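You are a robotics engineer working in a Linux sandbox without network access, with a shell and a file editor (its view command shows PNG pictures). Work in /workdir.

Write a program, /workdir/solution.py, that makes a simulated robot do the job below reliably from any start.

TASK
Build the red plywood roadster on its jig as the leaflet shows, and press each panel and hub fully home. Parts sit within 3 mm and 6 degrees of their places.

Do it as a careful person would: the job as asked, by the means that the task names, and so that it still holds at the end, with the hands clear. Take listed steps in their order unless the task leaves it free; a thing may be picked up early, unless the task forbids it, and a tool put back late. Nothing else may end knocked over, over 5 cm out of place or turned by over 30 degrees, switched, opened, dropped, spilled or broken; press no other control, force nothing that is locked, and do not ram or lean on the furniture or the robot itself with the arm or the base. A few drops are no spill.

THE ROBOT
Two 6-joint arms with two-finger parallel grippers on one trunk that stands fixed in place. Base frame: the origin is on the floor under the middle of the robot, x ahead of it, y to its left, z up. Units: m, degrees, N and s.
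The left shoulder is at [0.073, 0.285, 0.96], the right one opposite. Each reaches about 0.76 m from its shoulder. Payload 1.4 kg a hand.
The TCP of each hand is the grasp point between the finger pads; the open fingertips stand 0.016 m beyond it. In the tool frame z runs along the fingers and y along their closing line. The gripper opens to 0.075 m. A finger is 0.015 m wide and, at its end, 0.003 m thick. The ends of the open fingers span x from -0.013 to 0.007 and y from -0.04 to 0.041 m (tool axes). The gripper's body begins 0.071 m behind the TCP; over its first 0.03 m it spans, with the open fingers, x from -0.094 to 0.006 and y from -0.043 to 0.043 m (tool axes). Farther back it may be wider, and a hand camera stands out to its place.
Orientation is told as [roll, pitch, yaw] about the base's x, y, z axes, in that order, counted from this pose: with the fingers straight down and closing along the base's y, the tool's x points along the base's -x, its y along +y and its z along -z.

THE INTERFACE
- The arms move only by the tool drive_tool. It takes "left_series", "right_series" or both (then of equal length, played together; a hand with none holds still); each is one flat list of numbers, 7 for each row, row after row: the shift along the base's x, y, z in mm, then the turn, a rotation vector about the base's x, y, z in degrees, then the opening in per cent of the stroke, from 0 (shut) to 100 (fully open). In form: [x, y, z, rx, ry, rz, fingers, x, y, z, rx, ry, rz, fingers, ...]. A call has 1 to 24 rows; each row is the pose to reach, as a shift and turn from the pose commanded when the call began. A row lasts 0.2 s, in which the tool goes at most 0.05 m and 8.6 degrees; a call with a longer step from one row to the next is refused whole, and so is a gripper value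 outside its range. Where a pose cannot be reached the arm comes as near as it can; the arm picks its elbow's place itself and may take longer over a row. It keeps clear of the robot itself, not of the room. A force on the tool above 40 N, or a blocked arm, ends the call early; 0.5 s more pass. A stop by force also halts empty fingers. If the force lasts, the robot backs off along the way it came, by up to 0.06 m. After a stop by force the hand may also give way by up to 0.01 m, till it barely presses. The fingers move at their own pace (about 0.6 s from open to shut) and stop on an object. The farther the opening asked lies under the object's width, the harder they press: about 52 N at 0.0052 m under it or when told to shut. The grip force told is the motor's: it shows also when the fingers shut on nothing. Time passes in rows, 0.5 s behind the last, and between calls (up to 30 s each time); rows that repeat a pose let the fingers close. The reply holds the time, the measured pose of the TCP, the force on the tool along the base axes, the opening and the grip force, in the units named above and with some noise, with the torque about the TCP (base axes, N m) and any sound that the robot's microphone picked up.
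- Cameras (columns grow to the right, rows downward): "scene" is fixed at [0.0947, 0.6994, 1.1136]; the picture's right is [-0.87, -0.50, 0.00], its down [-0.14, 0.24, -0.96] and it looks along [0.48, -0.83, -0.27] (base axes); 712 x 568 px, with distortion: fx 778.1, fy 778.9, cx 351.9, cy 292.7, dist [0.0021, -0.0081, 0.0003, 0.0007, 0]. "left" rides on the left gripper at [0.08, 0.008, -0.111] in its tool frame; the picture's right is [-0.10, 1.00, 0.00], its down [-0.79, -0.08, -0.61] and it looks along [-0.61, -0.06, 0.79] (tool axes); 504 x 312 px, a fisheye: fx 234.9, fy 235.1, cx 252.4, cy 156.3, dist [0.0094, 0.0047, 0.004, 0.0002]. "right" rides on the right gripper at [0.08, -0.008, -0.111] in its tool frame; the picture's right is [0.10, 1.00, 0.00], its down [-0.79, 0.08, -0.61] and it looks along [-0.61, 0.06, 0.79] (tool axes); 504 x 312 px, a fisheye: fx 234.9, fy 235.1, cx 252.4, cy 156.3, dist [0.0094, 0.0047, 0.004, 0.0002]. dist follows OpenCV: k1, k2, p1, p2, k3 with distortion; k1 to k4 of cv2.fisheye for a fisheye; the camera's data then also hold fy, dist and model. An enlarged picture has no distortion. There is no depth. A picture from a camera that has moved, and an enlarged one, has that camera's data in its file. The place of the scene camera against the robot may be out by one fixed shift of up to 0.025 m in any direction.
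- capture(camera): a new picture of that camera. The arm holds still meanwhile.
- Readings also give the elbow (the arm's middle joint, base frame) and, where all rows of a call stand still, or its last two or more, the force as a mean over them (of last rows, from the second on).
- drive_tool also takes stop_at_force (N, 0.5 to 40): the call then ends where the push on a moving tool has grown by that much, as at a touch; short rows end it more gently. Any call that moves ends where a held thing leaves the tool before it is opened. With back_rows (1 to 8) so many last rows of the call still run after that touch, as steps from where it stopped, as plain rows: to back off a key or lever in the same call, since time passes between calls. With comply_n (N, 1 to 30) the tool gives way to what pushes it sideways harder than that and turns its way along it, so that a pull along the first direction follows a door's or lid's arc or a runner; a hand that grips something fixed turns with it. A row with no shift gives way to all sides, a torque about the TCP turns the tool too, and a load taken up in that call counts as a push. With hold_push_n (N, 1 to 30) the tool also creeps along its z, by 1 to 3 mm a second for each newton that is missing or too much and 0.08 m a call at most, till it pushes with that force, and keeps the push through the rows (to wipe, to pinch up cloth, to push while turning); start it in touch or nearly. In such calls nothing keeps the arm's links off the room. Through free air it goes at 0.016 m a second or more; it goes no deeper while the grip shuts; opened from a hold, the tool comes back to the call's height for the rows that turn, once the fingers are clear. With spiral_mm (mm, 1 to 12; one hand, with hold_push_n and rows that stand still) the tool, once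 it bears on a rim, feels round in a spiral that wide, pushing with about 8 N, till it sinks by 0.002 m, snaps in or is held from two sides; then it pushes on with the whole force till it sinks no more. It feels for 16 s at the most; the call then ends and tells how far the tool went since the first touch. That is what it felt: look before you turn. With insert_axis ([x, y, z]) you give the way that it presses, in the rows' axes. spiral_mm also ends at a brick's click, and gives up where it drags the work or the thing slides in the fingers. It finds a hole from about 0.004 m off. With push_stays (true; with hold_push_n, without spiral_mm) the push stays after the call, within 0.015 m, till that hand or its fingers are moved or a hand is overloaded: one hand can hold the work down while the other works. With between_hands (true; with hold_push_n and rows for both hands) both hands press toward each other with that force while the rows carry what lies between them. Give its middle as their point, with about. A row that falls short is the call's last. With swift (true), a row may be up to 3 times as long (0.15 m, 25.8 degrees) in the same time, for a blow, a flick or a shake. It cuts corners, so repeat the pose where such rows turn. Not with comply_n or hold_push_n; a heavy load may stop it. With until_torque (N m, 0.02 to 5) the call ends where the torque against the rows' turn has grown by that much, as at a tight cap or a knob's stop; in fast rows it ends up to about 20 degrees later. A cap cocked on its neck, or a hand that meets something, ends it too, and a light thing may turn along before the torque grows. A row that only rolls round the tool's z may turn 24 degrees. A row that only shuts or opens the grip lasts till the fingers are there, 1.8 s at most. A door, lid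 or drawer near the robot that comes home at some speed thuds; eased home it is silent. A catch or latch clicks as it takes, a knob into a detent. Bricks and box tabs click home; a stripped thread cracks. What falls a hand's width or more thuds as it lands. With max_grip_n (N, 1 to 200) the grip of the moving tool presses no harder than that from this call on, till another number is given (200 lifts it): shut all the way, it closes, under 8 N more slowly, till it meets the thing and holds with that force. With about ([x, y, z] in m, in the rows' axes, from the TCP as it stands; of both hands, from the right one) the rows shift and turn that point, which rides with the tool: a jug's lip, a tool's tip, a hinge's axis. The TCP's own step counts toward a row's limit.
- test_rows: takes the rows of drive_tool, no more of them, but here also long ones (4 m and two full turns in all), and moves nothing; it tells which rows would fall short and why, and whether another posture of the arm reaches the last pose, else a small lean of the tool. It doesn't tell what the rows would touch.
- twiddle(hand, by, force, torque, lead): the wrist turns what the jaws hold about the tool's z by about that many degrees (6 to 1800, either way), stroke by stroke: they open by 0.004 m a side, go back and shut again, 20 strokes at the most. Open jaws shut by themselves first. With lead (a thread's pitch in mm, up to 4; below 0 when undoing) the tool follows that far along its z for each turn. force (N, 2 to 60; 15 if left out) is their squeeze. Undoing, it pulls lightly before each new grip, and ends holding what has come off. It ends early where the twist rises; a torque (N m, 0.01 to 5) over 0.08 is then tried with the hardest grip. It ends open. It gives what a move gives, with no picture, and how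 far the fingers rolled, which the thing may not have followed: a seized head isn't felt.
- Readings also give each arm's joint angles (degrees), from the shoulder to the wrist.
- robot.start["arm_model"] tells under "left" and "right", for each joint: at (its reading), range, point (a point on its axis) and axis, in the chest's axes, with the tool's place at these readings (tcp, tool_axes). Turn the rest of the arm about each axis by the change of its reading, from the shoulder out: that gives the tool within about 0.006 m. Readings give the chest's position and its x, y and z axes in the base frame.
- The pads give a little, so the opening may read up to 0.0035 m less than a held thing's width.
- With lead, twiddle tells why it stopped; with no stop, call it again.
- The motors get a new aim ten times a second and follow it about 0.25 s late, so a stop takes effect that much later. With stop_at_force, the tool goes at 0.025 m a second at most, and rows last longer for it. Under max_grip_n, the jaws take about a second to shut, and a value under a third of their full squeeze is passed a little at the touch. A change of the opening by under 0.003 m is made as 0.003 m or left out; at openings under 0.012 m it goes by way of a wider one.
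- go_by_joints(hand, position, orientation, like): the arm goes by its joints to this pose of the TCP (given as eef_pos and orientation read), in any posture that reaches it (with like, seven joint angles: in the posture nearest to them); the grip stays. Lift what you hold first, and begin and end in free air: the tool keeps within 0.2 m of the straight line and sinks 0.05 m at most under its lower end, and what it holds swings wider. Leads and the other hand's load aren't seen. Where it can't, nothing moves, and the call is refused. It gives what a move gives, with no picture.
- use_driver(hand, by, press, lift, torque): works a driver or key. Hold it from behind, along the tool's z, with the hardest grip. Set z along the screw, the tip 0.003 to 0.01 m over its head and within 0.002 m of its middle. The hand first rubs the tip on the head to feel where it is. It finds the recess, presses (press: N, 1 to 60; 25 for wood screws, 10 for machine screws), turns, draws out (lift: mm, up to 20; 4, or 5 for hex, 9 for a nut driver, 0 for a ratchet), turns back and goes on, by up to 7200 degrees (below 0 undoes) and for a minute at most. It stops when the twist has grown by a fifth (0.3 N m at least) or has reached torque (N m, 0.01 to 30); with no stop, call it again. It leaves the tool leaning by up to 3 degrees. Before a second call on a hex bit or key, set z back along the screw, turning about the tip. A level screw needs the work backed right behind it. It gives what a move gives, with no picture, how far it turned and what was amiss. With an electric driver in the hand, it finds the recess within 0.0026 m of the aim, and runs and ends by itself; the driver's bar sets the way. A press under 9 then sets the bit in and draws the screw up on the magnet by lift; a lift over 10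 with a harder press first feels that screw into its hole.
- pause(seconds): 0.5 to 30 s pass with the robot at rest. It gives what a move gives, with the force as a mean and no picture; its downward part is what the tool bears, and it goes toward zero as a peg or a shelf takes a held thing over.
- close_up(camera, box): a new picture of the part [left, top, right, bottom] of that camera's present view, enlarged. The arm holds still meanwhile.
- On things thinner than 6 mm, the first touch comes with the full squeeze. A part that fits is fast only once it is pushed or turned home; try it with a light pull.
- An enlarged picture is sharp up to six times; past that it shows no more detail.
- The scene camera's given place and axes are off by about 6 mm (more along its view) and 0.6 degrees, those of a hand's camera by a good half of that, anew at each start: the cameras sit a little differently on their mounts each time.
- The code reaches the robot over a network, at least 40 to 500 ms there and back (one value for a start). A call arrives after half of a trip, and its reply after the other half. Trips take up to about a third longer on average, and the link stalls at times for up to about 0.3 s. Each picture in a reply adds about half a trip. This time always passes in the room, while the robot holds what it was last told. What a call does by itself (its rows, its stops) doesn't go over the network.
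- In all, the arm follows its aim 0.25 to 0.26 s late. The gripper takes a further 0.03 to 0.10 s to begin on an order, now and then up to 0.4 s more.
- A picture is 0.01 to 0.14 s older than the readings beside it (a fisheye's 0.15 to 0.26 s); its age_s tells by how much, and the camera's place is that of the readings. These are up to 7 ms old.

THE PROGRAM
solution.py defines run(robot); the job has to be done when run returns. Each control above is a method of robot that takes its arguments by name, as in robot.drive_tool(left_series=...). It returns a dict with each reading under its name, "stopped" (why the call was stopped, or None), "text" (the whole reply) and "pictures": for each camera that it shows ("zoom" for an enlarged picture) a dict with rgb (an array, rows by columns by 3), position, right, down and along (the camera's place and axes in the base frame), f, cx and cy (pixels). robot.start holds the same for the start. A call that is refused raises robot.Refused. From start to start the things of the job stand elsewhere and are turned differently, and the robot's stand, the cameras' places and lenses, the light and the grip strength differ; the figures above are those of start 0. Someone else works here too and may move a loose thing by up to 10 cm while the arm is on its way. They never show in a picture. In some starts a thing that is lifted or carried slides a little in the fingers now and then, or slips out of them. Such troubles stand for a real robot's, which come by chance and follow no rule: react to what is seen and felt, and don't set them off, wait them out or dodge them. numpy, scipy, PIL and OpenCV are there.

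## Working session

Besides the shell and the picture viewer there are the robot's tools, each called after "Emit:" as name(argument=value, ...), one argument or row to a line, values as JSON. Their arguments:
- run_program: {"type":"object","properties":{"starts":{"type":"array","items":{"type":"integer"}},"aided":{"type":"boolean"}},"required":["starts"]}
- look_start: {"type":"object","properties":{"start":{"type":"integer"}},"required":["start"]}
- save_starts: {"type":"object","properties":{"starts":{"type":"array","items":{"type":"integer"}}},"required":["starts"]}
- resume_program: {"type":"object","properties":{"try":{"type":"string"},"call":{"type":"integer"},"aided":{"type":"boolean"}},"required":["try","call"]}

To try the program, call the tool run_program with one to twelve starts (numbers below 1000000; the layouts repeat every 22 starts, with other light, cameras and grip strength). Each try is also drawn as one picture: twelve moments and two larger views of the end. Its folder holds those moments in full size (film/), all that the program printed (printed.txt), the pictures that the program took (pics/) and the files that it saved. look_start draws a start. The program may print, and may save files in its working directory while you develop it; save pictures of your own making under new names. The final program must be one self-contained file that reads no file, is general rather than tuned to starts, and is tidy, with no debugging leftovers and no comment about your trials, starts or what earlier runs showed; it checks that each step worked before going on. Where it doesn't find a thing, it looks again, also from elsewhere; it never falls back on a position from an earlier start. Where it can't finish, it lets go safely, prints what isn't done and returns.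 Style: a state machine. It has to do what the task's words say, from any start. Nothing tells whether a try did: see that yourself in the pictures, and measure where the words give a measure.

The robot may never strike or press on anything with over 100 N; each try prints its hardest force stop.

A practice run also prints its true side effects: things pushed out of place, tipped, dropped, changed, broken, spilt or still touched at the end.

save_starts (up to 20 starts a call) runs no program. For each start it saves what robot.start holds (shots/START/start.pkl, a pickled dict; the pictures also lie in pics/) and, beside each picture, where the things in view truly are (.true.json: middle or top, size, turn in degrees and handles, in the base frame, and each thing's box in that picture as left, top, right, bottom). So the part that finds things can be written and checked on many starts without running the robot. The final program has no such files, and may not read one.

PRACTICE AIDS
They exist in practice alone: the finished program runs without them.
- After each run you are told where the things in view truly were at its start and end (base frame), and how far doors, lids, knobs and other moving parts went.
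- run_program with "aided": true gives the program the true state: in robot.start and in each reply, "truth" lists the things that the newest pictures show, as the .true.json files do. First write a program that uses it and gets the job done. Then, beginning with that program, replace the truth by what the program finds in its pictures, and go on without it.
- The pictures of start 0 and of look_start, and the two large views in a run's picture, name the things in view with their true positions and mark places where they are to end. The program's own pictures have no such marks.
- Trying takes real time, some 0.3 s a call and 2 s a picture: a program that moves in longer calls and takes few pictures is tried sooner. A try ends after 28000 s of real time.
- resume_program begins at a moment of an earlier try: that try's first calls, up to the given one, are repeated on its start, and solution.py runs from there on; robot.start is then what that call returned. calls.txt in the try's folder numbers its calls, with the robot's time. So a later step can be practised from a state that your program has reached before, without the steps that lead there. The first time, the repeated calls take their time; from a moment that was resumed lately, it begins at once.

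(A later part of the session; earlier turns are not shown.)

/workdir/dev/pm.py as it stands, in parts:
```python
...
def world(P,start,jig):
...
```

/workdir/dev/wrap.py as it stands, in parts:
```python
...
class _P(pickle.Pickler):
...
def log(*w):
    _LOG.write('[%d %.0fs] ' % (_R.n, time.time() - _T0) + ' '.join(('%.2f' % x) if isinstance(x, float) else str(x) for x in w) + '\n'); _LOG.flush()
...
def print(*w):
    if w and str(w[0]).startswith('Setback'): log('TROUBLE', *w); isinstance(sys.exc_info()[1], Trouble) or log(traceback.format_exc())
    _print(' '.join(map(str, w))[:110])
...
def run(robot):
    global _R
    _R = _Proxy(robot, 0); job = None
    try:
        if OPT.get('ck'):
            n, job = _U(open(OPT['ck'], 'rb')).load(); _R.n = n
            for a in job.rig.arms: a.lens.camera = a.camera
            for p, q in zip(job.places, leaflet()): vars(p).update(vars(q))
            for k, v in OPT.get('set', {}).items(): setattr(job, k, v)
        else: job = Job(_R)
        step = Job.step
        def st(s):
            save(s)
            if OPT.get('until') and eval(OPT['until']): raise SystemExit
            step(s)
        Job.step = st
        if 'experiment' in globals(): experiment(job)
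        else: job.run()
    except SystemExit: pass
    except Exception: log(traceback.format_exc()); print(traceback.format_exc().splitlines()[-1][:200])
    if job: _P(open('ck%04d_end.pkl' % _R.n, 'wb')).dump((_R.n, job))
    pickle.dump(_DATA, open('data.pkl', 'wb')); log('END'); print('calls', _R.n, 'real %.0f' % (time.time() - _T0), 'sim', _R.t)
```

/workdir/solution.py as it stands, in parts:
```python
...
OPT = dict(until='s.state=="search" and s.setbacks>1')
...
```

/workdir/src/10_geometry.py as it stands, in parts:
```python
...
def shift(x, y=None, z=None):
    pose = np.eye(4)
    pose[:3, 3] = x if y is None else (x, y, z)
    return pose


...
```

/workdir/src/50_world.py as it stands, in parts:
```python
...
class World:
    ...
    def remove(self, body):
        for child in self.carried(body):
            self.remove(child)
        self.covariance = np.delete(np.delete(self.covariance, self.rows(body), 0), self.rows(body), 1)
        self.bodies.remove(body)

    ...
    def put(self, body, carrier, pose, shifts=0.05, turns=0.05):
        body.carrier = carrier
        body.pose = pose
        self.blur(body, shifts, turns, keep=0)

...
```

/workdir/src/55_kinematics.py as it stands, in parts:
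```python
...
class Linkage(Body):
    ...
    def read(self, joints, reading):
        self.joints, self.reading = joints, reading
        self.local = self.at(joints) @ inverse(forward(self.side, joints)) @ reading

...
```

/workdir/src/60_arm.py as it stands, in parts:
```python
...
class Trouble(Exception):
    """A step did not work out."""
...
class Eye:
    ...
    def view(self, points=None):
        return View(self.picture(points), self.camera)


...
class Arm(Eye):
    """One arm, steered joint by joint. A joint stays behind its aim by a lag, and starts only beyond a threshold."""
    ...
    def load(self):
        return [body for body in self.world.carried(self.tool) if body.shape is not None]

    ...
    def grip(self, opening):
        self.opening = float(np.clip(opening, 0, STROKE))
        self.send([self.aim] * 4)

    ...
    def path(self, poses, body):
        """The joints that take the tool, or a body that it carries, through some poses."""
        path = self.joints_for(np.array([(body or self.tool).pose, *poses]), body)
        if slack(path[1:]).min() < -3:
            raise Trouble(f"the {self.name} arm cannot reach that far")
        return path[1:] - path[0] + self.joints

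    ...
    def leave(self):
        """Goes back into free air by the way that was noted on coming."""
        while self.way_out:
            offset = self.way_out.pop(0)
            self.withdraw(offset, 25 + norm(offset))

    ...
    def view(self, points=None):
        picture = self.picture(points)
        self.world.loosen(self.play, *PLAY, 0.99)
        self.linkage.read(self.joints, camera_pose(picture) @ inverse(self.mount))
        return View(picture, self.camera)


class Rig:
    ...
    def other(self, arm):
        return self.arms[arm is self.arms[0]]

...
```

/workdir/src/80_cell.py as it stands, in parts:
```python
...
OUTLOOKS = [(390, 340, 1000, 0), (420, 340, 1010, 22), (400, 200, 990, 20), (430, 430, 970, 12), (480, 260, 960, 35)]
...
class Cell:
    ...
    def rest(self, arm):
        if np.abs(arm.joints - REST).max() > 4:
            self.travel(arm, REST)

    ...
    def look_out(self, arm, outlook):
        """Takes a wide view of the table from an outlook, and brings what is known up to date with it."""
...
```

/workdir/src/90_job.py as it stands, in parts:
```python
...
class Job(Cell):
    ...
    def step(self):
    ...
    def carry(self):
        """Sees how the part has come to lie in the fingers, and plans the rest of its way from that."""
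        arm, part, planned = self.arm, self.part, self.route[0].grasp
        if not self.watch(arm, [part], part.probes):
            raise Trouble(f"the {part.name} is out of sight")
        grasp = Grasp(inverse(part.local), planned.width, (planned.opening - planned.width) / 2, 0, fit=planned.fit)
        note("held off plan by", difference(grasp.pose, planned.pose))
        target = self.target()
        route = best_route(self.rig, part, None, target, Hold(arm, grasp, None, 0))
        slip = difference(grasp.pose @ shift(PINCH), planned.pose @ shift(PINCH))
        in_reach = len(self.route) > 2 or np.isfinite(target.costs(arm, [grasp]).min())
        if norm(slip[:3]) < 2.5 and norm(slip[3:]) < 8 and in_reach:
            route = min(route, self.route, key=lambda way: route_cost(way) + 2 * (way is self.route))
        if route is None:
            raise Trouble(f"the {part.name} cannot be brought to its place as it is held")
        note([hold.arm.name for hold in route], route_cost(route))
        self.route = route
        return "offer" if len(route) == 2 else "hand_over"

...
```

```bash
cd /workdir/dev; python3 - <<'E'
from lib import *
print(truth(20)[0]); print(json.load(open('/workdir/shots/20/pics/000_scene.true.json')).keys())
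E
python3 - <<'E'
s=open('/workdir/dev/wrap.py').read()
s=s.replace("for a in job.rig.arms: a.lens.camera = a.camera","for a in job.rig.arms: a.lens.camera = a.camera; vars(a).setdefault('handicap', 0)\n            vars(job).setdefault('shoved', [])")
open('/workdir/dev/wrap.py','w').write(s)
E
cat > exp_drop.py <<'E'
_DR = np.random.default_rng()
def drop_glide(arm):
    """the next glide opens the fingers on its way"""
    def glide(path):
        del arm.glide
        k = int(len(path) * _DR.uniform(0.05, 0.95)) + 1
        real = arm.rows
        def rows(aims):
            r = real(aims); key = arm.name + '_series'; a = np.reshape(r[key], (-1, 7))
            if len(aims) > k: a[max(k - 1, 0):, 6] = min(100, (arm.width + 8) / .75); a = a[:k + 3]
            return {key: a.ravel().tolist()}
        arm.rows = rows
        try: Arm.glide(arm, path[:max(k + 3, 2)])
        finally: del arm.rows
        arm.aim, arm.in_step = arm.joints, False
        arm.grip(0)
        raise Trouble('dropped on purpose')
    arm.glide = glide

def experiment(job):
    job.step()
    order = [[9, 13, 2, 6, 0, 10, 14, 4, 8, 15, 7, 5, 11, 3, 16], [13, 9, 0, 7, 5, 14, 10, 8, 2, 15, 6, 4, 1, 16, 11]][_DR.integers(2)]
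    job.shoved = list(job.found.values()) * 2
    for k in order:
        job.built = {p: None for i, p in enumerate(job.places) if i != k}
        job.state = 'choose'
        try:
            while job.state not in ('offer', 'hand_over'):
                job.state = getattr(job, job.state)()
            arm = job.arm; job.rest(job.rig.other(arm)); drop_glide(arm)
            getattr(job, job.state)()
        except Trouble as t:
            log('EXP', t)
        vars(job.arm).pop('glide', None)
        part = job.part; last = part.pose
        job.world.put(part, job.world.table, shift(0, 0, -1000))
        try:
            for a in job.rig.arms: a.leave()
            views, truth = [], []
            for a in job.rig.arms:
                views.append(job.look_out(a, OUTLOOKS[0])); truth += _R.last.get('truth', [])
            views.append(job.rig.overseer.view()); truth += _R.last.get('truth', [])
            OPT['dump'] = 1
            _P(open('drop%04d.pkl' % _R.n, 'wb')).dump((job, views, part, last, truth))
            OPT['dump'] = 0
            for a in job.rig.arms: job.rest(a)
        except Trouble as t:
            log('EXP2', t)
        job.world.remove(part)
E
cd ..; ./build.sh "dict()" dev/exp_drop.py; sed -n '/^class View/,/^def /p' src/40_vision.py | head -70
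```

```text
{'name': 'black road wheel', 'centre': [0.445, -0.241, 0.775], 'size': [0.056, 0.056, 0.006], 'yaw': -87.0, 'tilt': 90, 'foot_top_z': [0.746, 0.803], 'box': [237, 123, 274, 144]}
dict_keys(['time_s', 'things'])
class View:
    """A picture, with the camera that took it."""

    def __init__(self, picture, camera):
        self.camera = camera
        self.rgb = cv2.GaussianBlur(np.asarray(picture["rgb"], np.float32), (0, 0), 0.7)
        self.size = np.array(self.rgb.shape[1::-1])
        self.focal = np.array([picture["f"], picture.get("fy", picture["f"])])
        self.centre = np.array([picture["cx"], picture["cy"]]) - 0.5
        self.bend = np.r_[np.asarray(picture["dist"])[::-1], 1] if picture.get("model") == "fisheye" else None

    def project(self, points):
        local = apply(inverse(self.camera.pose), points)
        if self.bend is None:
            return self.centre + self.focal * local[..., :2] / np.maximum(local[..., 2:], 1)
        angle = np.arctan2(norm(local[..., :2]), local[..., 2])[..., None]
        return self.centre + self.focal * unit(local[..., :2]) * angle * np.polyval(self.bend, angle ** 2)

    def rays(self, pixels):
        flat = (pixels - self.centre) / self.focal
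        if self.bend is None:
            local = unit(np.c_[flat, np.ones(len(flat))])
        else:
            angle = radius = norm(flat)[:, None]
            for _ in range(5):
                angle = radius / np.polyval(self.bend, np.minimum(angle, 1.4) ** 2)
            local = np.c_[unit(flat) * np.sin(angle), np.cos(angle)]
        return local @ self.camera.pose[:3, :3].T

    def shows(self, pixels, margin=4):
        inside = (pixels > margin).all(-1) & (pixels < self.size - 1 - margin).all(-1)
        return inside if self.bend is None else inside & (norm((pixels - self.centre) / self.focal) < 1.05)

    def sample(self, pixels, picture=None):
        pixels = pixels.astype(np.float32)
        return cv2.remap(self.rgb if picture is None else picture, pixels[..., 0], pixels[..., 1], cv2.INTER_LINEAR,
                         borderMode=cv2.BORDER_REPLICATE)


class Outline:
    """Points on the edges of some bodies that a view should show, with the change of tones expected across each."""

    def __init__(self, view, scene, bodies, gap=2.0, fine=False, cell=4):
        origin = view.camera.pose[:3, 3]
        kept = [body.shape.sharp | (not fine) for body in bodies]
        points = np.vstack([apply(body.pose, body.shape.points[keep]) for body, keep in zip(bodies, kept)])
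        tangents = np.vstack([body.shape.tangents[keep] @ body.pose[:3, :3].T for body, keep in zip(bodies, kept)])
        owners = np.repeat(np.arange(len(bodies)), [keep.sum() for keep in kept])
        pixels = view.project(points)
        chosen = np.flatnonzero(view.shows(pixels))
        rays = points[chosen] - origin
        chosen = chosen[cast(scene, origin, unit(rays))[0] > norm(rays) - 0.4]
        along = view.project(points[chosen] + tangents[chosen]) - pixels[chosen]
        across = unit(along)[:, ::-1] * (1, -1)
        keys = np.c_[pixels[chosen] // cell, np.round(np.arctan2(across[:, 1], across[:, 0]) % np.pi * 1.5)]
        first = np.unique(keys, axis=0, return_index=True)[1]
        chosen, across = chosen[first], across[first]

        offsets = np.array([-1.25, -0.4, 0.4, 1.25]) * gap
        probes = pixels[chosen, None] + offsets[:, None] * across[:, None]
        _, colour, normal, _ = cast(scene, origin, view.rays(probes.reshape(-1, 2)))
        tone = tones(shaded(colour, normal)).reshape(-1, 4, 3)
        step = tone[:, 2] - tone[:, 1]
        clutter = norm(tone[:, 0] - tone[:, 1]) + norm(tone[:, 3] - tone[:, 2])
        good = (norm(step) > 0.2) & (clutter < 0.5 * norm(step)) & (colour.reshape(-1, 4) != NOTHING).all(1)
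        if not any(body.shape.slabs[0].face == HAND for body in bodies):
            good &= (colour.reshape(-1, 4) != HAND).all(1)
        chosen = chosen[good]

        self.view, self.gap = view, gap
```

```bash
cd /workdir; ls src dev | head -120; wc -l src/*; cat dev/exp_drop.py; cat build.sh
```

```text
dev:
P.json
_e.py
a1.py
a2.py
a3.py
a4.py
a5.py
a6.py
a7.py
a8.py
a9.py
ba.py
base0.py
base1.py
d1.py
d2.py
d3.py
d4.py
d5.py
d6.py
d7.py
d8.py
d9.py
e1.py
e10.py
e101.py
e102.py
e103.py
e104.py
e105.py
e106.py
e11.py
e12.py
e13.py
e14.py
e15.py
e16.py
e17.py
e2.py
e3.py
e4.py
e5.py
e6.py
e7.py
e8.py
e9.py
ed.py
exp_drop.py
f1.py
f2.py
f3.py
f4.py
f5.py
f6.py
fake.py
g1.py
ident.py
k0.py
k1.py
kin.py
layouts.pkl
lg.sh
lib.py
mont.py
mounts.pkl
mv.py
p1.py
p2.py
p3.py
plot.py
pm.py
r1.py
r2.py
r3.py
r4.py
r5.py
s1.py
s2.py
s3.py
sim.py
sum.sh
t1.py
t10.py
t2.py
t3.py
t4.py
t5.py
t6.py
t7.py
t8.py
t9.py
tools.py
wrap.py

src:
10_geometry.py
20_solids.py
30_models.py
40_vision.py
45_search.py
47_stray.py
50_world.py
55_kinematics.py
60_arm.py
70_planner.py
80_cell.py
90_job.py
    97 src/10_geometry.py
   248 src/20_solids.py
   141 src/30_models.py
   208 src/40_vision.py
    73 src/45_search.py
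    71 src/47_stray.py
    99 src/50_world.py
    81 src/55_kinematics.py
   303 src/60_arm.py
   349 src/70_planner.py
   219 src/80_cell.py
   529 src/90_job.py
  2418 total
_DR = np.random.default_rng()
def drop_glide(arm):
    """the next glide opens the fingers on its way"""
    def glide(path):
        del arm.glide
        k = int(len(path) * _DR.uniform(0.05, 0.95)) + 1
        real = arm.rows
        def rows(aims):
            r = real(aims); key = arm.name + '_series'; a = np.reshape(r[key], (-1, 7))
            if len(aims) > k: a[max(k - 1, 0):, 6] = min(100, (arm.width + 8) / .75); a = a[:k + 3]
            return {key: a.ravel().tolist()}
        arm.rows = rows
        try: Arm.glide(arm, path[:max(k + 3, 2)])
        finally: del arm.rows
        arm.aim, arm.in_step = arm.joints, False
        arm.grip(0)
        raise Trouble('dropped on purpose')
    arm.glide = glide

def experiment(job):
    job.step()
    order = [[9, 13, 2, 6, 0, 10, 14, 4, 8, 15, 7, 5, 11, 3, 16], [13, 9, 0, 7, 5, 14, 10, 8, 2, 15, 6, 4, 1, 16, 11]][_DR.integers(2)]
    job.shoved = list(job.found.values()) * 2
    for k in order:
        job.built = {p: None for i, p in enumerate(job.places) if i != k}
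        job.state = 'choose'
        try:
            while job.state not in ('offer', 'hand_over'):
                job.state = getattr(job, job.state)()
            arm = job.arm; job.rest(job.rig.other(arm)); drop_glide(arm)
            getattr(job, job.state)()
        except Trouble as t:
            log('EXP', t)
        vars(job.arm).pop('glide', None)
        part = job.part; last = part.pose
        job.world.put(part, job.world.table, shift(0, 0, -1000))
        try:
            for a in job.rig.arms: a.leave()
            views, truth = [], []
            for a in job.rig.arms:
                views.append(job.look_out(a, OUTLOOKS[0])); truth += _R.last.get('truth', [])
            views.append(job.rig.overseer.view()); truth += _R.last.get('truth', [])
            OPT['dump'] = 1
            _P(open('drop%04d.pkl' % _R.n, 'wb')).dump((job, views, part, last, truth))
            OPT['dump'] = 0
            for a in job.rig.arms: job.rest(a)
        except Trouble as t:
            log('EXP2', t)
        job.world.remove(part)
#!/bin/bash
# build.sh final | build.sh "dict(ck=..., until=...)" [experiment.py]
cd /workdir
python3 - "$@" <<'PY'
import sys,glob
src='\n\n'.join(open(f).read().strip('\n')+'\n' for f in sorted(glob.glob('src/*.py')))
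if sys.argv[1]!='final':
    src+='\nOPT = '+sys.argv[1]+'\n'+(open(sys.argv[2]).read() if len(sys.argv)>2 else '')+open('dev/wrap.py').read()
compile(src,'solution.py','exec');open('solution.py','w').write(src)
PY
```

```bash
cd /workdir; cat src/10_geometry.py src/30_models.py src/47_stray.py src/50_world.py
```

```text
"""Builds the red plywood roadster on its jig.

Lengths are in mm, angles in degrees, poses are 4 x 4 matrices in the base frame.

Every part is known as a cut-out of plywood. The hand cameras match these shapes against their pictures, which tells
where a hand truly is, how a part lies in the fingers and whether it has gone home. The arms are steered on that.
"""
import itertools

import cv2
import numpy as np
from scipy.spatial.transform import Rotation

# ---------------------------------------------------------------------------------------------------------- geometry

X, Y, Z = np.eye(3)
ROW_TIME = 0.2
RANDOM = np.random.default_rng(0)


def turn(vector):
    """The pose that turns by a rotation vector."""
    pose = np.eye(4)
    pose[:3, :3] = cv2.Rodrigues(np.radians(np.asarray(vector, float)))[0]
    return pose


def shift(x, y=None, z=None):
    pose = np.eye(4)
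    pose[:3, 3] = x if y is None else (x, y, z)
    return pose


def frame(u, v, origin=(0, 0, 0)):
    """The pose whose first two axes are u and v."""
    pose = shift(origin)
    pose[:3, :3] = np.array([u, v, np.cross(u, v)], float).T
    return pose


def inverse(pose):
    result = np.eye(4)
    result[:3, :3] = pose[:3, :3].T
    result[:3, 3] = -pose[:3, :3].T @ pose[:3, 3]
    return result


def apply(pose, points):
    return np.asarray(points, float) @ pose[:3, :3].T + pose[:3, 3]


def twist(motion, pivot):
    """The pose that turns by motion[3:] about the pivot and shifts it by motion[:3]."""
    return shift(pivot + motion[:3]) @ turn(motion[3:]) @ shift(-pivot)


def difference(to, start):
    """Shift and rotation vector that take one pose to another."""
    rotation = Rotation.from_matrix(to[:3, :3] @ start[:3, :3].T)
    return np.r_[to[:3, 3] - start[:3, 3], rotation.as_rotvec(degrees=True)]


def moved(pose, motion):
    return twist(np.asarray(motion, float), pose[:3, 3]) @ pose


def line(start, goal, speed):
    """The poses on the straight way to a goal, one for each row of a move at a speed."""
    step = difference(goal, start)
    count = int(max(norm(step[:3]), 3 * norm(step[3:])) / (speed * ROW_TIME)) + 2
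    return [moved(start, step * (k + 1) / count) for k in range(count)]


def norm(vectors):
    return np.linalg.norm(vectors, axis=-1)


def unit(vectors):
    return vectors / np.maximum(norm(vectors), 1e-12)[..., None]


def heading(vector):
    return np.degrees(np.arctan2(vector[1], vector[0]))


def spread(shifts, turns, axes=None):
    """Covariance of a motion, from standard deviations along and about the axes of a pose."""
    deviations = np.r_[np.ones(3) * shifts, np.ones(3) * turns]
    basis = np.kron(np.eye(2), np.eye(3) if axes is None else axes[:3, :3])
    return basis @ np.diag(deviations ** 2) @ basis.T


def whitening(covariance):
    """The matrix that measures a motion in standard deviations."""
    return np.linalg.cholesky(np.linalg.inv(covariance)).T


# ------------------------------------------------------------------------------------------- the kit and the workplace
# The car's frame has x from nose to tail and its origin in the middle of the floor's top face. A part's own frame is
# parallel to it when the part is in place.

TABLE_HEIGHT, FLOOR_HEIGHT, POCKET_HEIGHT, STAND_HEIGHT = 740.0, 26.0, 7.0, 14.0
LEAFLET_X = 730.0
ACROSS, ALONG = frame(Y, Z), frame(X, Z)
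AXLES, TRACK, AXLE_HEIGHT, STUB_END = (-70, 70), 33, 8, 59.5
RADIATOR_X, FRONT_WALL_X, WINDSCREEN_X, REAR_WALL_X, TAILBOARD_X = STATIONS = (-103, -36, -14, 46, 103)


def slot(u, edge, bottom, edge_beyond=None):
    """The corners of a chamfered slot that opens at an edge, counter-clockwise round the panel."""
    sign = np.sign(edge - bottom)
    beyond = edge if edge_beyond is None else edge_beyond
    return [(u + sign * 4.8, edge), (u + sign * 3.2, edge - sign * 1.6), (u + sign * 3.2, bottom),
            (u - sign * 3.2, bottom), (u - sign * 3.2, beyond - sign * 1.6), (u - sign * 4.8, beyond)]


def lengthwise(half):
    """An outline that is symmetric about u, from (half width, u) pairs."""
    return [(u, v) for v, u in mirrored(half)]


def mortise(u, half_width):
    return rectangle(u - 3.27, u + 3.27, -half_width - 0.27, half_width + 0.27)


def chassis_shape():
    floor = arc(109, 31, 5, 0, 90, 4) + arc(-109, 31, 5, 90, 180, 4)
    axle = mirrored([(44, 0), (44, 3), (57.9, 3), (STUB_END, 4.6), (STUB_END, 11.4), (57.9, 13), (44, 13), (44, 20)]
                    + slot(TRACK, 20, 11))
    bumper = lengthwise([(38, -114), (42.5, -113), (42.5, -118.4), (14, -125.2)])
    return Shape(Slab(floor + [(-u, -v) for u, v in floor], [mortise(x, 8) for x in STATIONS], pose=shift(0, 0, -3)),
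                 *[Slab(axle, pose=shift(x, 0, 0) @ ACROSS) for x in AXLES],
                 Slab(bumper, face=BLACK, pose=shift(0, 0, -3)),
                 block(10.3, 31.6, -26.6, 26.6, 0, 12, LEATHER), block(31.6, 37.8, -26.6, 26.6, 0, 27.2, LEATHER))


def jig_shape():
    stops = [(-132.8, -125, -14, 14), (116, 124, -14, 14), (-21.8, 21.8, 36.8, 42), (-21.8, 21.8, -42, -36.8)]
    return Shape(block(-108, 108, -30, 30, 0, FLOOR_HEIGHT - 6, BEECH), block(-134, 146, -20, 20, 0, 5, BEECH),
                 *[block(*stop, 0, FLOOR_HEIGHT - 2, BEECH) for stop in stops])


def side_shape():
    door = [(15.2 + 17.2 * u, 36 - 8.3 * v) for u, v in arc(0, 0, 1, 0, 180, 9)]
    outline = ([(-113, 0)] + slot(AXLES[0], 0, 11) + slot(AXLES[1], 0, 11)
               + [(119, 0), (125.5, 10), (126.8, 19), (123.5, 28.4), (119.8, 32.2), (112.2, 36)]
               + slot(TAILBOARD_X, 36, 22) + slot(REAR_WALL_X, 36, 22) + door + [(-4, 40)] + slot(WINDSCREEN_X, 40, 22)
               + [(-21.6, 40), (-24.6, 36)] + slot(FRONT_WALL_X, 36, 22) + slot(RADIATOR_X, 36, 22) + [(-113, 36)])
    return Shape(Slab(outline, prints=[(circle(14, 17, 7.5), WHITE)], face=RED, pose=ALONG))


FEET = [(6.4, -5), (8, -3.4), (8, 0)] + slot(TRACK, 0, 22, 8) + [(43, 8), (43, 34)]


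def cross_shape(tab, holes=(), prints=(), face=PALE):
    outline = mirrored(FEET + [(40, 37), (30, 38), (27, 44), (tab, 44), (tab, 50.4), (tab - 1.6, 52)])
    return Shape(Slab(outline, holes, prints, face=face, pose=ACROSS))


def lamps(radius, colour):
    return [(circle(u, 30, radius, 16), colour) for u in (-TRACK, TRACK)]


def windscreen_shape():
    outline = mirrored(FEET + [(39, 39), (33.2, 74.5), (31, 79), (26.7, 82), (0, 84)])
    return Shape(Slab(outline, [mirrored([(28, 52), (25, 74), (0, 76)])], pose=ACROSS))


def wheel_shape():
    ring = [(circle(0, 0, 24.65, 48), WHITE), (circle(0, 0, 23.5, 48), BLACK)]
    return Shape(Slab(circle(0, 0, 28, 48), [circle(0, 0, 6.2)], ring, face=BLACK, pose=ALONG))


SHAPES = {
    "chassis": chassis_shape(),
    "side": side_shape(),
    "wall": cross_shape(15, holes=[circle(0, 22, 8)]),
    "radiator": cross_shape(10, face=BLACK, prints=lamps(5.3, YELLOW) + [
        (rectangle(u - 0.85, u + 0.85, 6, 38), METAL) for u in range(-18, 19, 6)]),
    "tailboard": cross_shape(6, face=RED, prints=lamps(4, ORANGE) + [(rectangle(-16, 16, 14, 26), WHITE)]),
    "windscreen": windscreen_shape(),
    "engine cover": Shape(Slab(lengthwise([(22.3, -44.5), (24.3, -42.5), (28, -10.5), (28, 42.5), (26, 44.5)]),
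                               [mortise(-33.5, 10), mortise(33.5, 15)], [(rectangle(-27.5, 27.5, -5, 5), WHITE)],
                               face=RED)),
    "rear deck": Shape(Slab(lengthwise([(26, -40), (28, -38), (28, 16), (18, 38), (0, 40)]),
                            [mortise(-30, 15), mortise(27, 6)],
                            [(circle(-2, 0, 17, 32), BLACK), (circle(-2, 0, 9), RED)], face=RED)),
    "wheel": wheel_shape(),
    "hub": Shape(Slab(circle(0, 0, 13, 32), [rectangle(-3.2, 3.2, -5.2, 5.2)], pose=ALONG)),
    "side rack": Shape(block(-35, 35, -130, 130, 0, 18, BEECH)),
    "panel rack": Shape(block(-52, 52, -105, 105, 0, 17.7, BEECH)),
    "wheel rack": Shape(block(-56, 56, -110, 110, 0, 15.7, BEECH)),
    "cover stand": Shape(block(-32, 32, -19, 19, 0, STAND_HEIGHT, BEECH)),
    "deck stand": Shape(block(-32, 32, -19, 19, 0, STAND_HEIGHT, BEECH)),
    "jig": jig_shape(),
    "table": Shape(block(150, 1100, -800, 800, TABLE_HEIGHT - 30, TABLE_HEIGHT, TABLE)),
}


def pocket(kind, x, y, z, yaw=0):
    return kind, shift(x, y, POCKET_HEIGHT + z) @ turn(yaw * Z)


POCKETS = {
    "jig": [("chassis", shift(0, 0, FLOOR_HEIGHT))],
    "cover stand": [("engine cover", shift(0, 0, STAND_HEIGHT + 3))],
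    "deck stand": [("rear deck", shift(0, 0, STAND_HEIGHT + 3))],
    "side rack": [pocket("side", x, 7, 0, -90) for x in (-21, 21)],
    "panel rack": [pocket("radiator", -38, 50, 5), pocket("tailboard", -38, -50, 5), pocket("wall", 0, 50, 5),
                   pocket("wall", 0, -50, 5), pocket("windscreen", 39, 0, 5)],
    "wheel rack": [pocket("wheel", x, y, 28, 90) for x in (0, 42) for y in (-45, 45)]
                  + [pocket("hub", -42, y, 13, 90) for y in (-90, -30, 30, 90)],
}
LYING, STANDING = ((0.5, 0.5, 0.05), (0.1, 0.1, 0.5)), (0.4, 0.8)
CAR_PLAY = ((0.6, 0.6, 0.05), (0.1, 0.1, 1.2))


def finger_shape(sign):
    levels = [(-4, 5.5, 0, 1.7, 16), (-7, 7, 0, 1.75, 14.5), (-28, 8.1, 0, 6.4, -13.9), (-37, 8.3, 0.8, 10.5, -24),
              (-57, 8.6, 1.7, 15.4, -36), (-94, 9, 3, 22.7, -54), (-94, 9, 3, 22.7, -62)]
    back = [(-11, -9, 1.9, 2.3, 10), (-48, -37, 3.5, 9, -24), (-90, -80, 4, 16, -45)]
    pieces = []
    for rectangles, sharp in ((levels, True), (back, False)):
        rectangles = [(x0, x1, sign * y0, sign * y1, z) for x0, x1, y0, y1, z in rectangles]
        pieces += [Taper(first, second, HAND, sharp) for first, second in zip(rectangles, rectangles[1:])]
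    return Shape(*pieces)


SHAPES.update({
    "finger": finger_shape(1),
    "thumb": finger_shape(-1),
    "palm": Shape(block(-94, 9, -44, 44, -101, -61, HAND), block(-74, -14, -30, 30, -200, -101, HAND)),
    "forearm": Shape(block(-40, 275, -42, 42, 15, 100, HAND)),
    "wrist": Shape(block(-35, 110, -45, 45, -40, 75, HAND)),
    "mount": Shape(block(-14, 80, -8, 8, -126, -114, HAND),
                   Slab(rectangle(-11.5, 11.5, -11.5, 11.5), thickness=23, face=HAND, rim=HAND, sharp=False,
                        pose=shift(87, 0, -120) @ turn(-37.6 * Y))),
})
class Clues:
    """How much each pixel of a view speaks for each colour, rather than for what is known to lie there."""

    def __init__(self, view, scene):
        self.view, self.origin, self.stride = view, view.camera.pose[:3, 3], 1 if view.bend is not None else 2
        pixels = np.stack(np.meshgrid(*(np.arange(0.0, length, self.stride) for length in view.size)), -1)
        self.rays = view.rays(pixels.reshape(-1, 2)).reshape(*pixels.shape[:2], 3)
        depth, colour, normal, _ = cast(scene, self.origin, self.rays.reshape(-1, 3))
        self.depth = depth.reshape(pixels.shape[:2])
        seen, known = tones(view.sample(pixels)), tones(shaded(colour, normal)).reshape(self.rays.shape)
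        cloth = view.shows(pixels) & (seen[..., 1] < -0.35)
        top = cv2.fillConvexPoly(np.zeros(cloth.shape, np.uint8), cv2.convexHull(np.argwhere(cloth)[:, ::-1]), 1) > 0
        valid = top & ~np.isin(colour, (NOTHING, HAND)).reshape(top.shape)
        seen -= np.median((seen - known)[valid], 0)
        stress = (0.5, 1, 1)
        odd = np.min([norm((seen - np.roll(known, step, (0, 1))) * stress)
                      for step in itertools.product((-2, 0, 2), repeat=2)], 0)
        unlike = norm((seen[:, :, None] - tones(0.92 * COLOURS)) * stress)
        self.worth = np.clip((odd[..., None] - unlike) / 0.25, -1, 1) * valid[..., None]

    def spots(self, colour, count, random):
        """Random points over the surfaces where a colour shows that does not belong there."""
        odds = np.maximum(cv2.blur(self.worth[..., colour], (5, 5)), 0).ravel() ** 3 + 1e-12
        chosen = random.choice(odds.size, count, p=odds / odds.sum())
        depths = np.minimum(self.depth.ravel()[chosen], 2000) - 3 - random.exponential(10, count)
        return self.origin + self.rays.reshape(-1, 3)[chosen] * depths[:, None]

    def score(self, points, colours, normals):
        """How well coloured points on some planes fit the view."""
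        cells = np.clip(np.round(self.view.project(points) / self.stride), 0, np.array(self.depth.shape[::-1]) - 1)
        columns, rows = np.moveaxis(cells.astype(int), -1, 0)
        rays = points - self.origin
        shown = norm(rays) < self.depth[rows, columns] + 4
        facing = np.abs(np.sum(unit(rays[:, 0]) * normals, 1))
        return np.mean(self.worth[rows, columns, colours] * shown, 1) * (facing + 0.15)


def stray_poses(clues, shape, count):
    """The likeliest poses of a part that lies anywhere and anyhow, by hill climbing from many guesses."""
    random, slab = np.random.default_rng(0), shape.slabs[0]
    points = random.uniform(slab.low, slab.high, (260, 3)) * (1, 1, 0)
    colours = slab.colour_at(points[:, :2])
    middle = (slab.low + slab.high) / 2
    points, colours = (points - middle)[colours > 0][:130], colours[colours > 0][:130]

    def scores(spots, turns):
        axes = turns.as_matrix()
        placed = spots[:, None] + points @ axes.transpose(0, 2, 1)
        lowest = placed[..., 2].min(1) - TABLE_HEIGHT - slab.half
        fit = sum(clue.score(placed, colours, axes[..., 2]) for clue in clues)
        return fit - np.maximum(0.002 * lowest, -0.1 * lowest) - (spots[:, 0] > LEAFLET_X)

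    spots = np.vstack([clue.spots(slab.face, 1500, random) for clue in clues])
    tilts = random.uniform(-90, 90, len(spots)).clip(0) + random.choice((0, 180), len(spots))
    yaws = random.uniform(0, 360, (2, len(spots)))
    turns = Rotation.from_euler("zxz", np.c_[yaws[0], tilts, yaws[1]], degrees=True)
    best = np.argsort(-scores(spots, turns))[:120]
    for size in np.geomspace(1, 0.05, 22):
        spots, turns = np.repeat(spots[best], 12, 0), turns[np.repeat(best, 12)]
        steps = size * random.normal(size=(len(spots), 6)) * (random.random((len(spots), 6)) < 0.5)
        steps[::12] = 0
        spots, turns = spots + 0.35 * shape.radius * steps[:, :3], Rotation.from_rotvec(0.5 * steps[:, 3:]) * turns
        values = scores(spots, turns)
        best = np.arange(0, len(spots), 12) + values.reshape(-1, 12).argmax(1)
        best = best[np.argsort(-values[best])][:int(30 + 90 * size)]
    found = []
    for index in best[values[best] > 0.2]:
        pose = frame(*turns[index].as_matrix().T[:2], spots[index]) @ shift(-middle) @ inverse(slab.pose)
        if all(norm(difference(pose, other) * (1, 1, 1, 0.4, 0.4, 0.4)) > 12 for other in found):
            found.append(pose)
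    return found[:count]
# ------------------------------------------------------------------------------------------------------------- world

class World:
    """The bodies known so far, with one covariance over the errors of their poses, each in the body's own frame."""

    def __init__(self):
        self.bodies, self.covariance = [], np.zeros((0, 0))
        self.table = self.add(Body("table", SHAPES["table"]))

    @property
    def scene(self):
        return [body for body in self.bodies if body.shape is not None]

    def add(self, body, shifts=0, turns=0):
        self.bodies.append(body)
        self.covariance = np.pad(self.covariance, (0, 6))
        self.blur(body, shifts, turns)
        return body

    def remove(self, body):
        for child in self.carried(body):
            self.remove(child)
        self.covariance = np.delete(np.delete(self.covariance, self.rows(body), 0), self.rows(body), 1)
        self.bodies.remove(body)

    def state(self):
        return [(body, dict(vars(body))) for body in self.bodies], self.covariance.copy()

    def restore(self, state):
        for body, values in state[0]:
            vars(body).update(values)
        self.covariance = state[1].copy()

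    def carried(self, carrier):
        return [body for body in self.bodies if body.carrier is carrier]

    def rows(self, body):
        start = 6 * self.bodies.index(body)
        return slice(start, start + 6)

    def blur(self, body, shifts, turns, keep=1.0):
        """Adds doubt about a body's pose along and about its own axes, keeping a share of what was known."""
        rows = self.rows(body)
        self.covariance[rows] *= keep
        self.covariance[:, rows] *= keep
        self.covariance[rows, rows] += spread(shifts, turns)

    def shake(self, body, about, shifts, turns):
        """Adds doubt about a body's pose along and about the axes of another pose."""
        link = np.linalg.inv(body.effect(about[:3, 3]))
        self.covariance[self.rows(body), self.rows(body)] += link @ spread(shifts, turns, about) @ link.T

    def loosen(self, body, shifts, turns, keep):
        """Lets a body that wanders round its usual pose forget part of where it was."""
        body.local = moved(body.usual, keep * difference(body.local, body.usual))
        self.blur(body, *(np.sqrt(1 - keep ** 2) * np.asarray(size) for size in (shifts, turns)), keep)

    def put(self, body, carrier, pose, shifts=0.05, turns=0.05):
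        body.carrier = carrier
        body.pose = pose
        self.blur(body, shifts, turns, keep=0)

    def effect(self, body, pivot):
        """How the errors of a body and its carriers move the body, as a motion about the pivot."""
        matrix = np.zeros((6, len(self.covariance)))
        while body is not None:
            matrix[:, self.rows(body)] = body.effect(pivot)
            body = body.carrier
        return matrix

    def doubt(self, body, against, pivot):
        link = self.effect(body, pivot) - self.effect(against, pivot)
        return link @ self.covariance @ link.T + spread(0.05, 0.02), link

    def match(self, views, anchor, bodies=None):
        """Matches a body, or some that it carries, to views from one camera. Nothing is changed yet."""
        bodies, camera = bodies or [anchor], views[0].camera
        local, pivot = anchor.local, np.mean([body.middle for body in bodies], 0)

        def move(pose):
            anchor.pose = pose @ anchor.pose

        fit = align(views, self.scene, bodies, move, pivot, self.doubt(anchor, camera, pivot)[0])
        fit.anchor, fit.camera, fit.pivot, fit.seen = anchor, camera, pivot, inverse(camera.pose) @ anchor.pose
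        anchor.local = local
        return fit

    def accept(self, fit):
        """Shares out what a match has shown among all the poses that were in doubt."""
        doubt, link = self.doubt(fit.anchor, fit.camera, fit.pivot)
        gain = self.covariance @ link.T @ np.linalg.inv(doubt)
        about = shift(fit.pivot)
        for _ in range(3):
            motion = difference(fit.camera.pose @ fit.seen @ inverse(fit.anchor.pose) @ about, about)
            for body, error in zip(self.bodies, (gain @ motion).reshape(-1, 6)):
                if error.any():
                    body.correct(error)
        self.covariance -= gain @ (doubt - fit.doubt) @ gain.T
        self.covariance = (self.covariance + self.covariance.T) / 2
```

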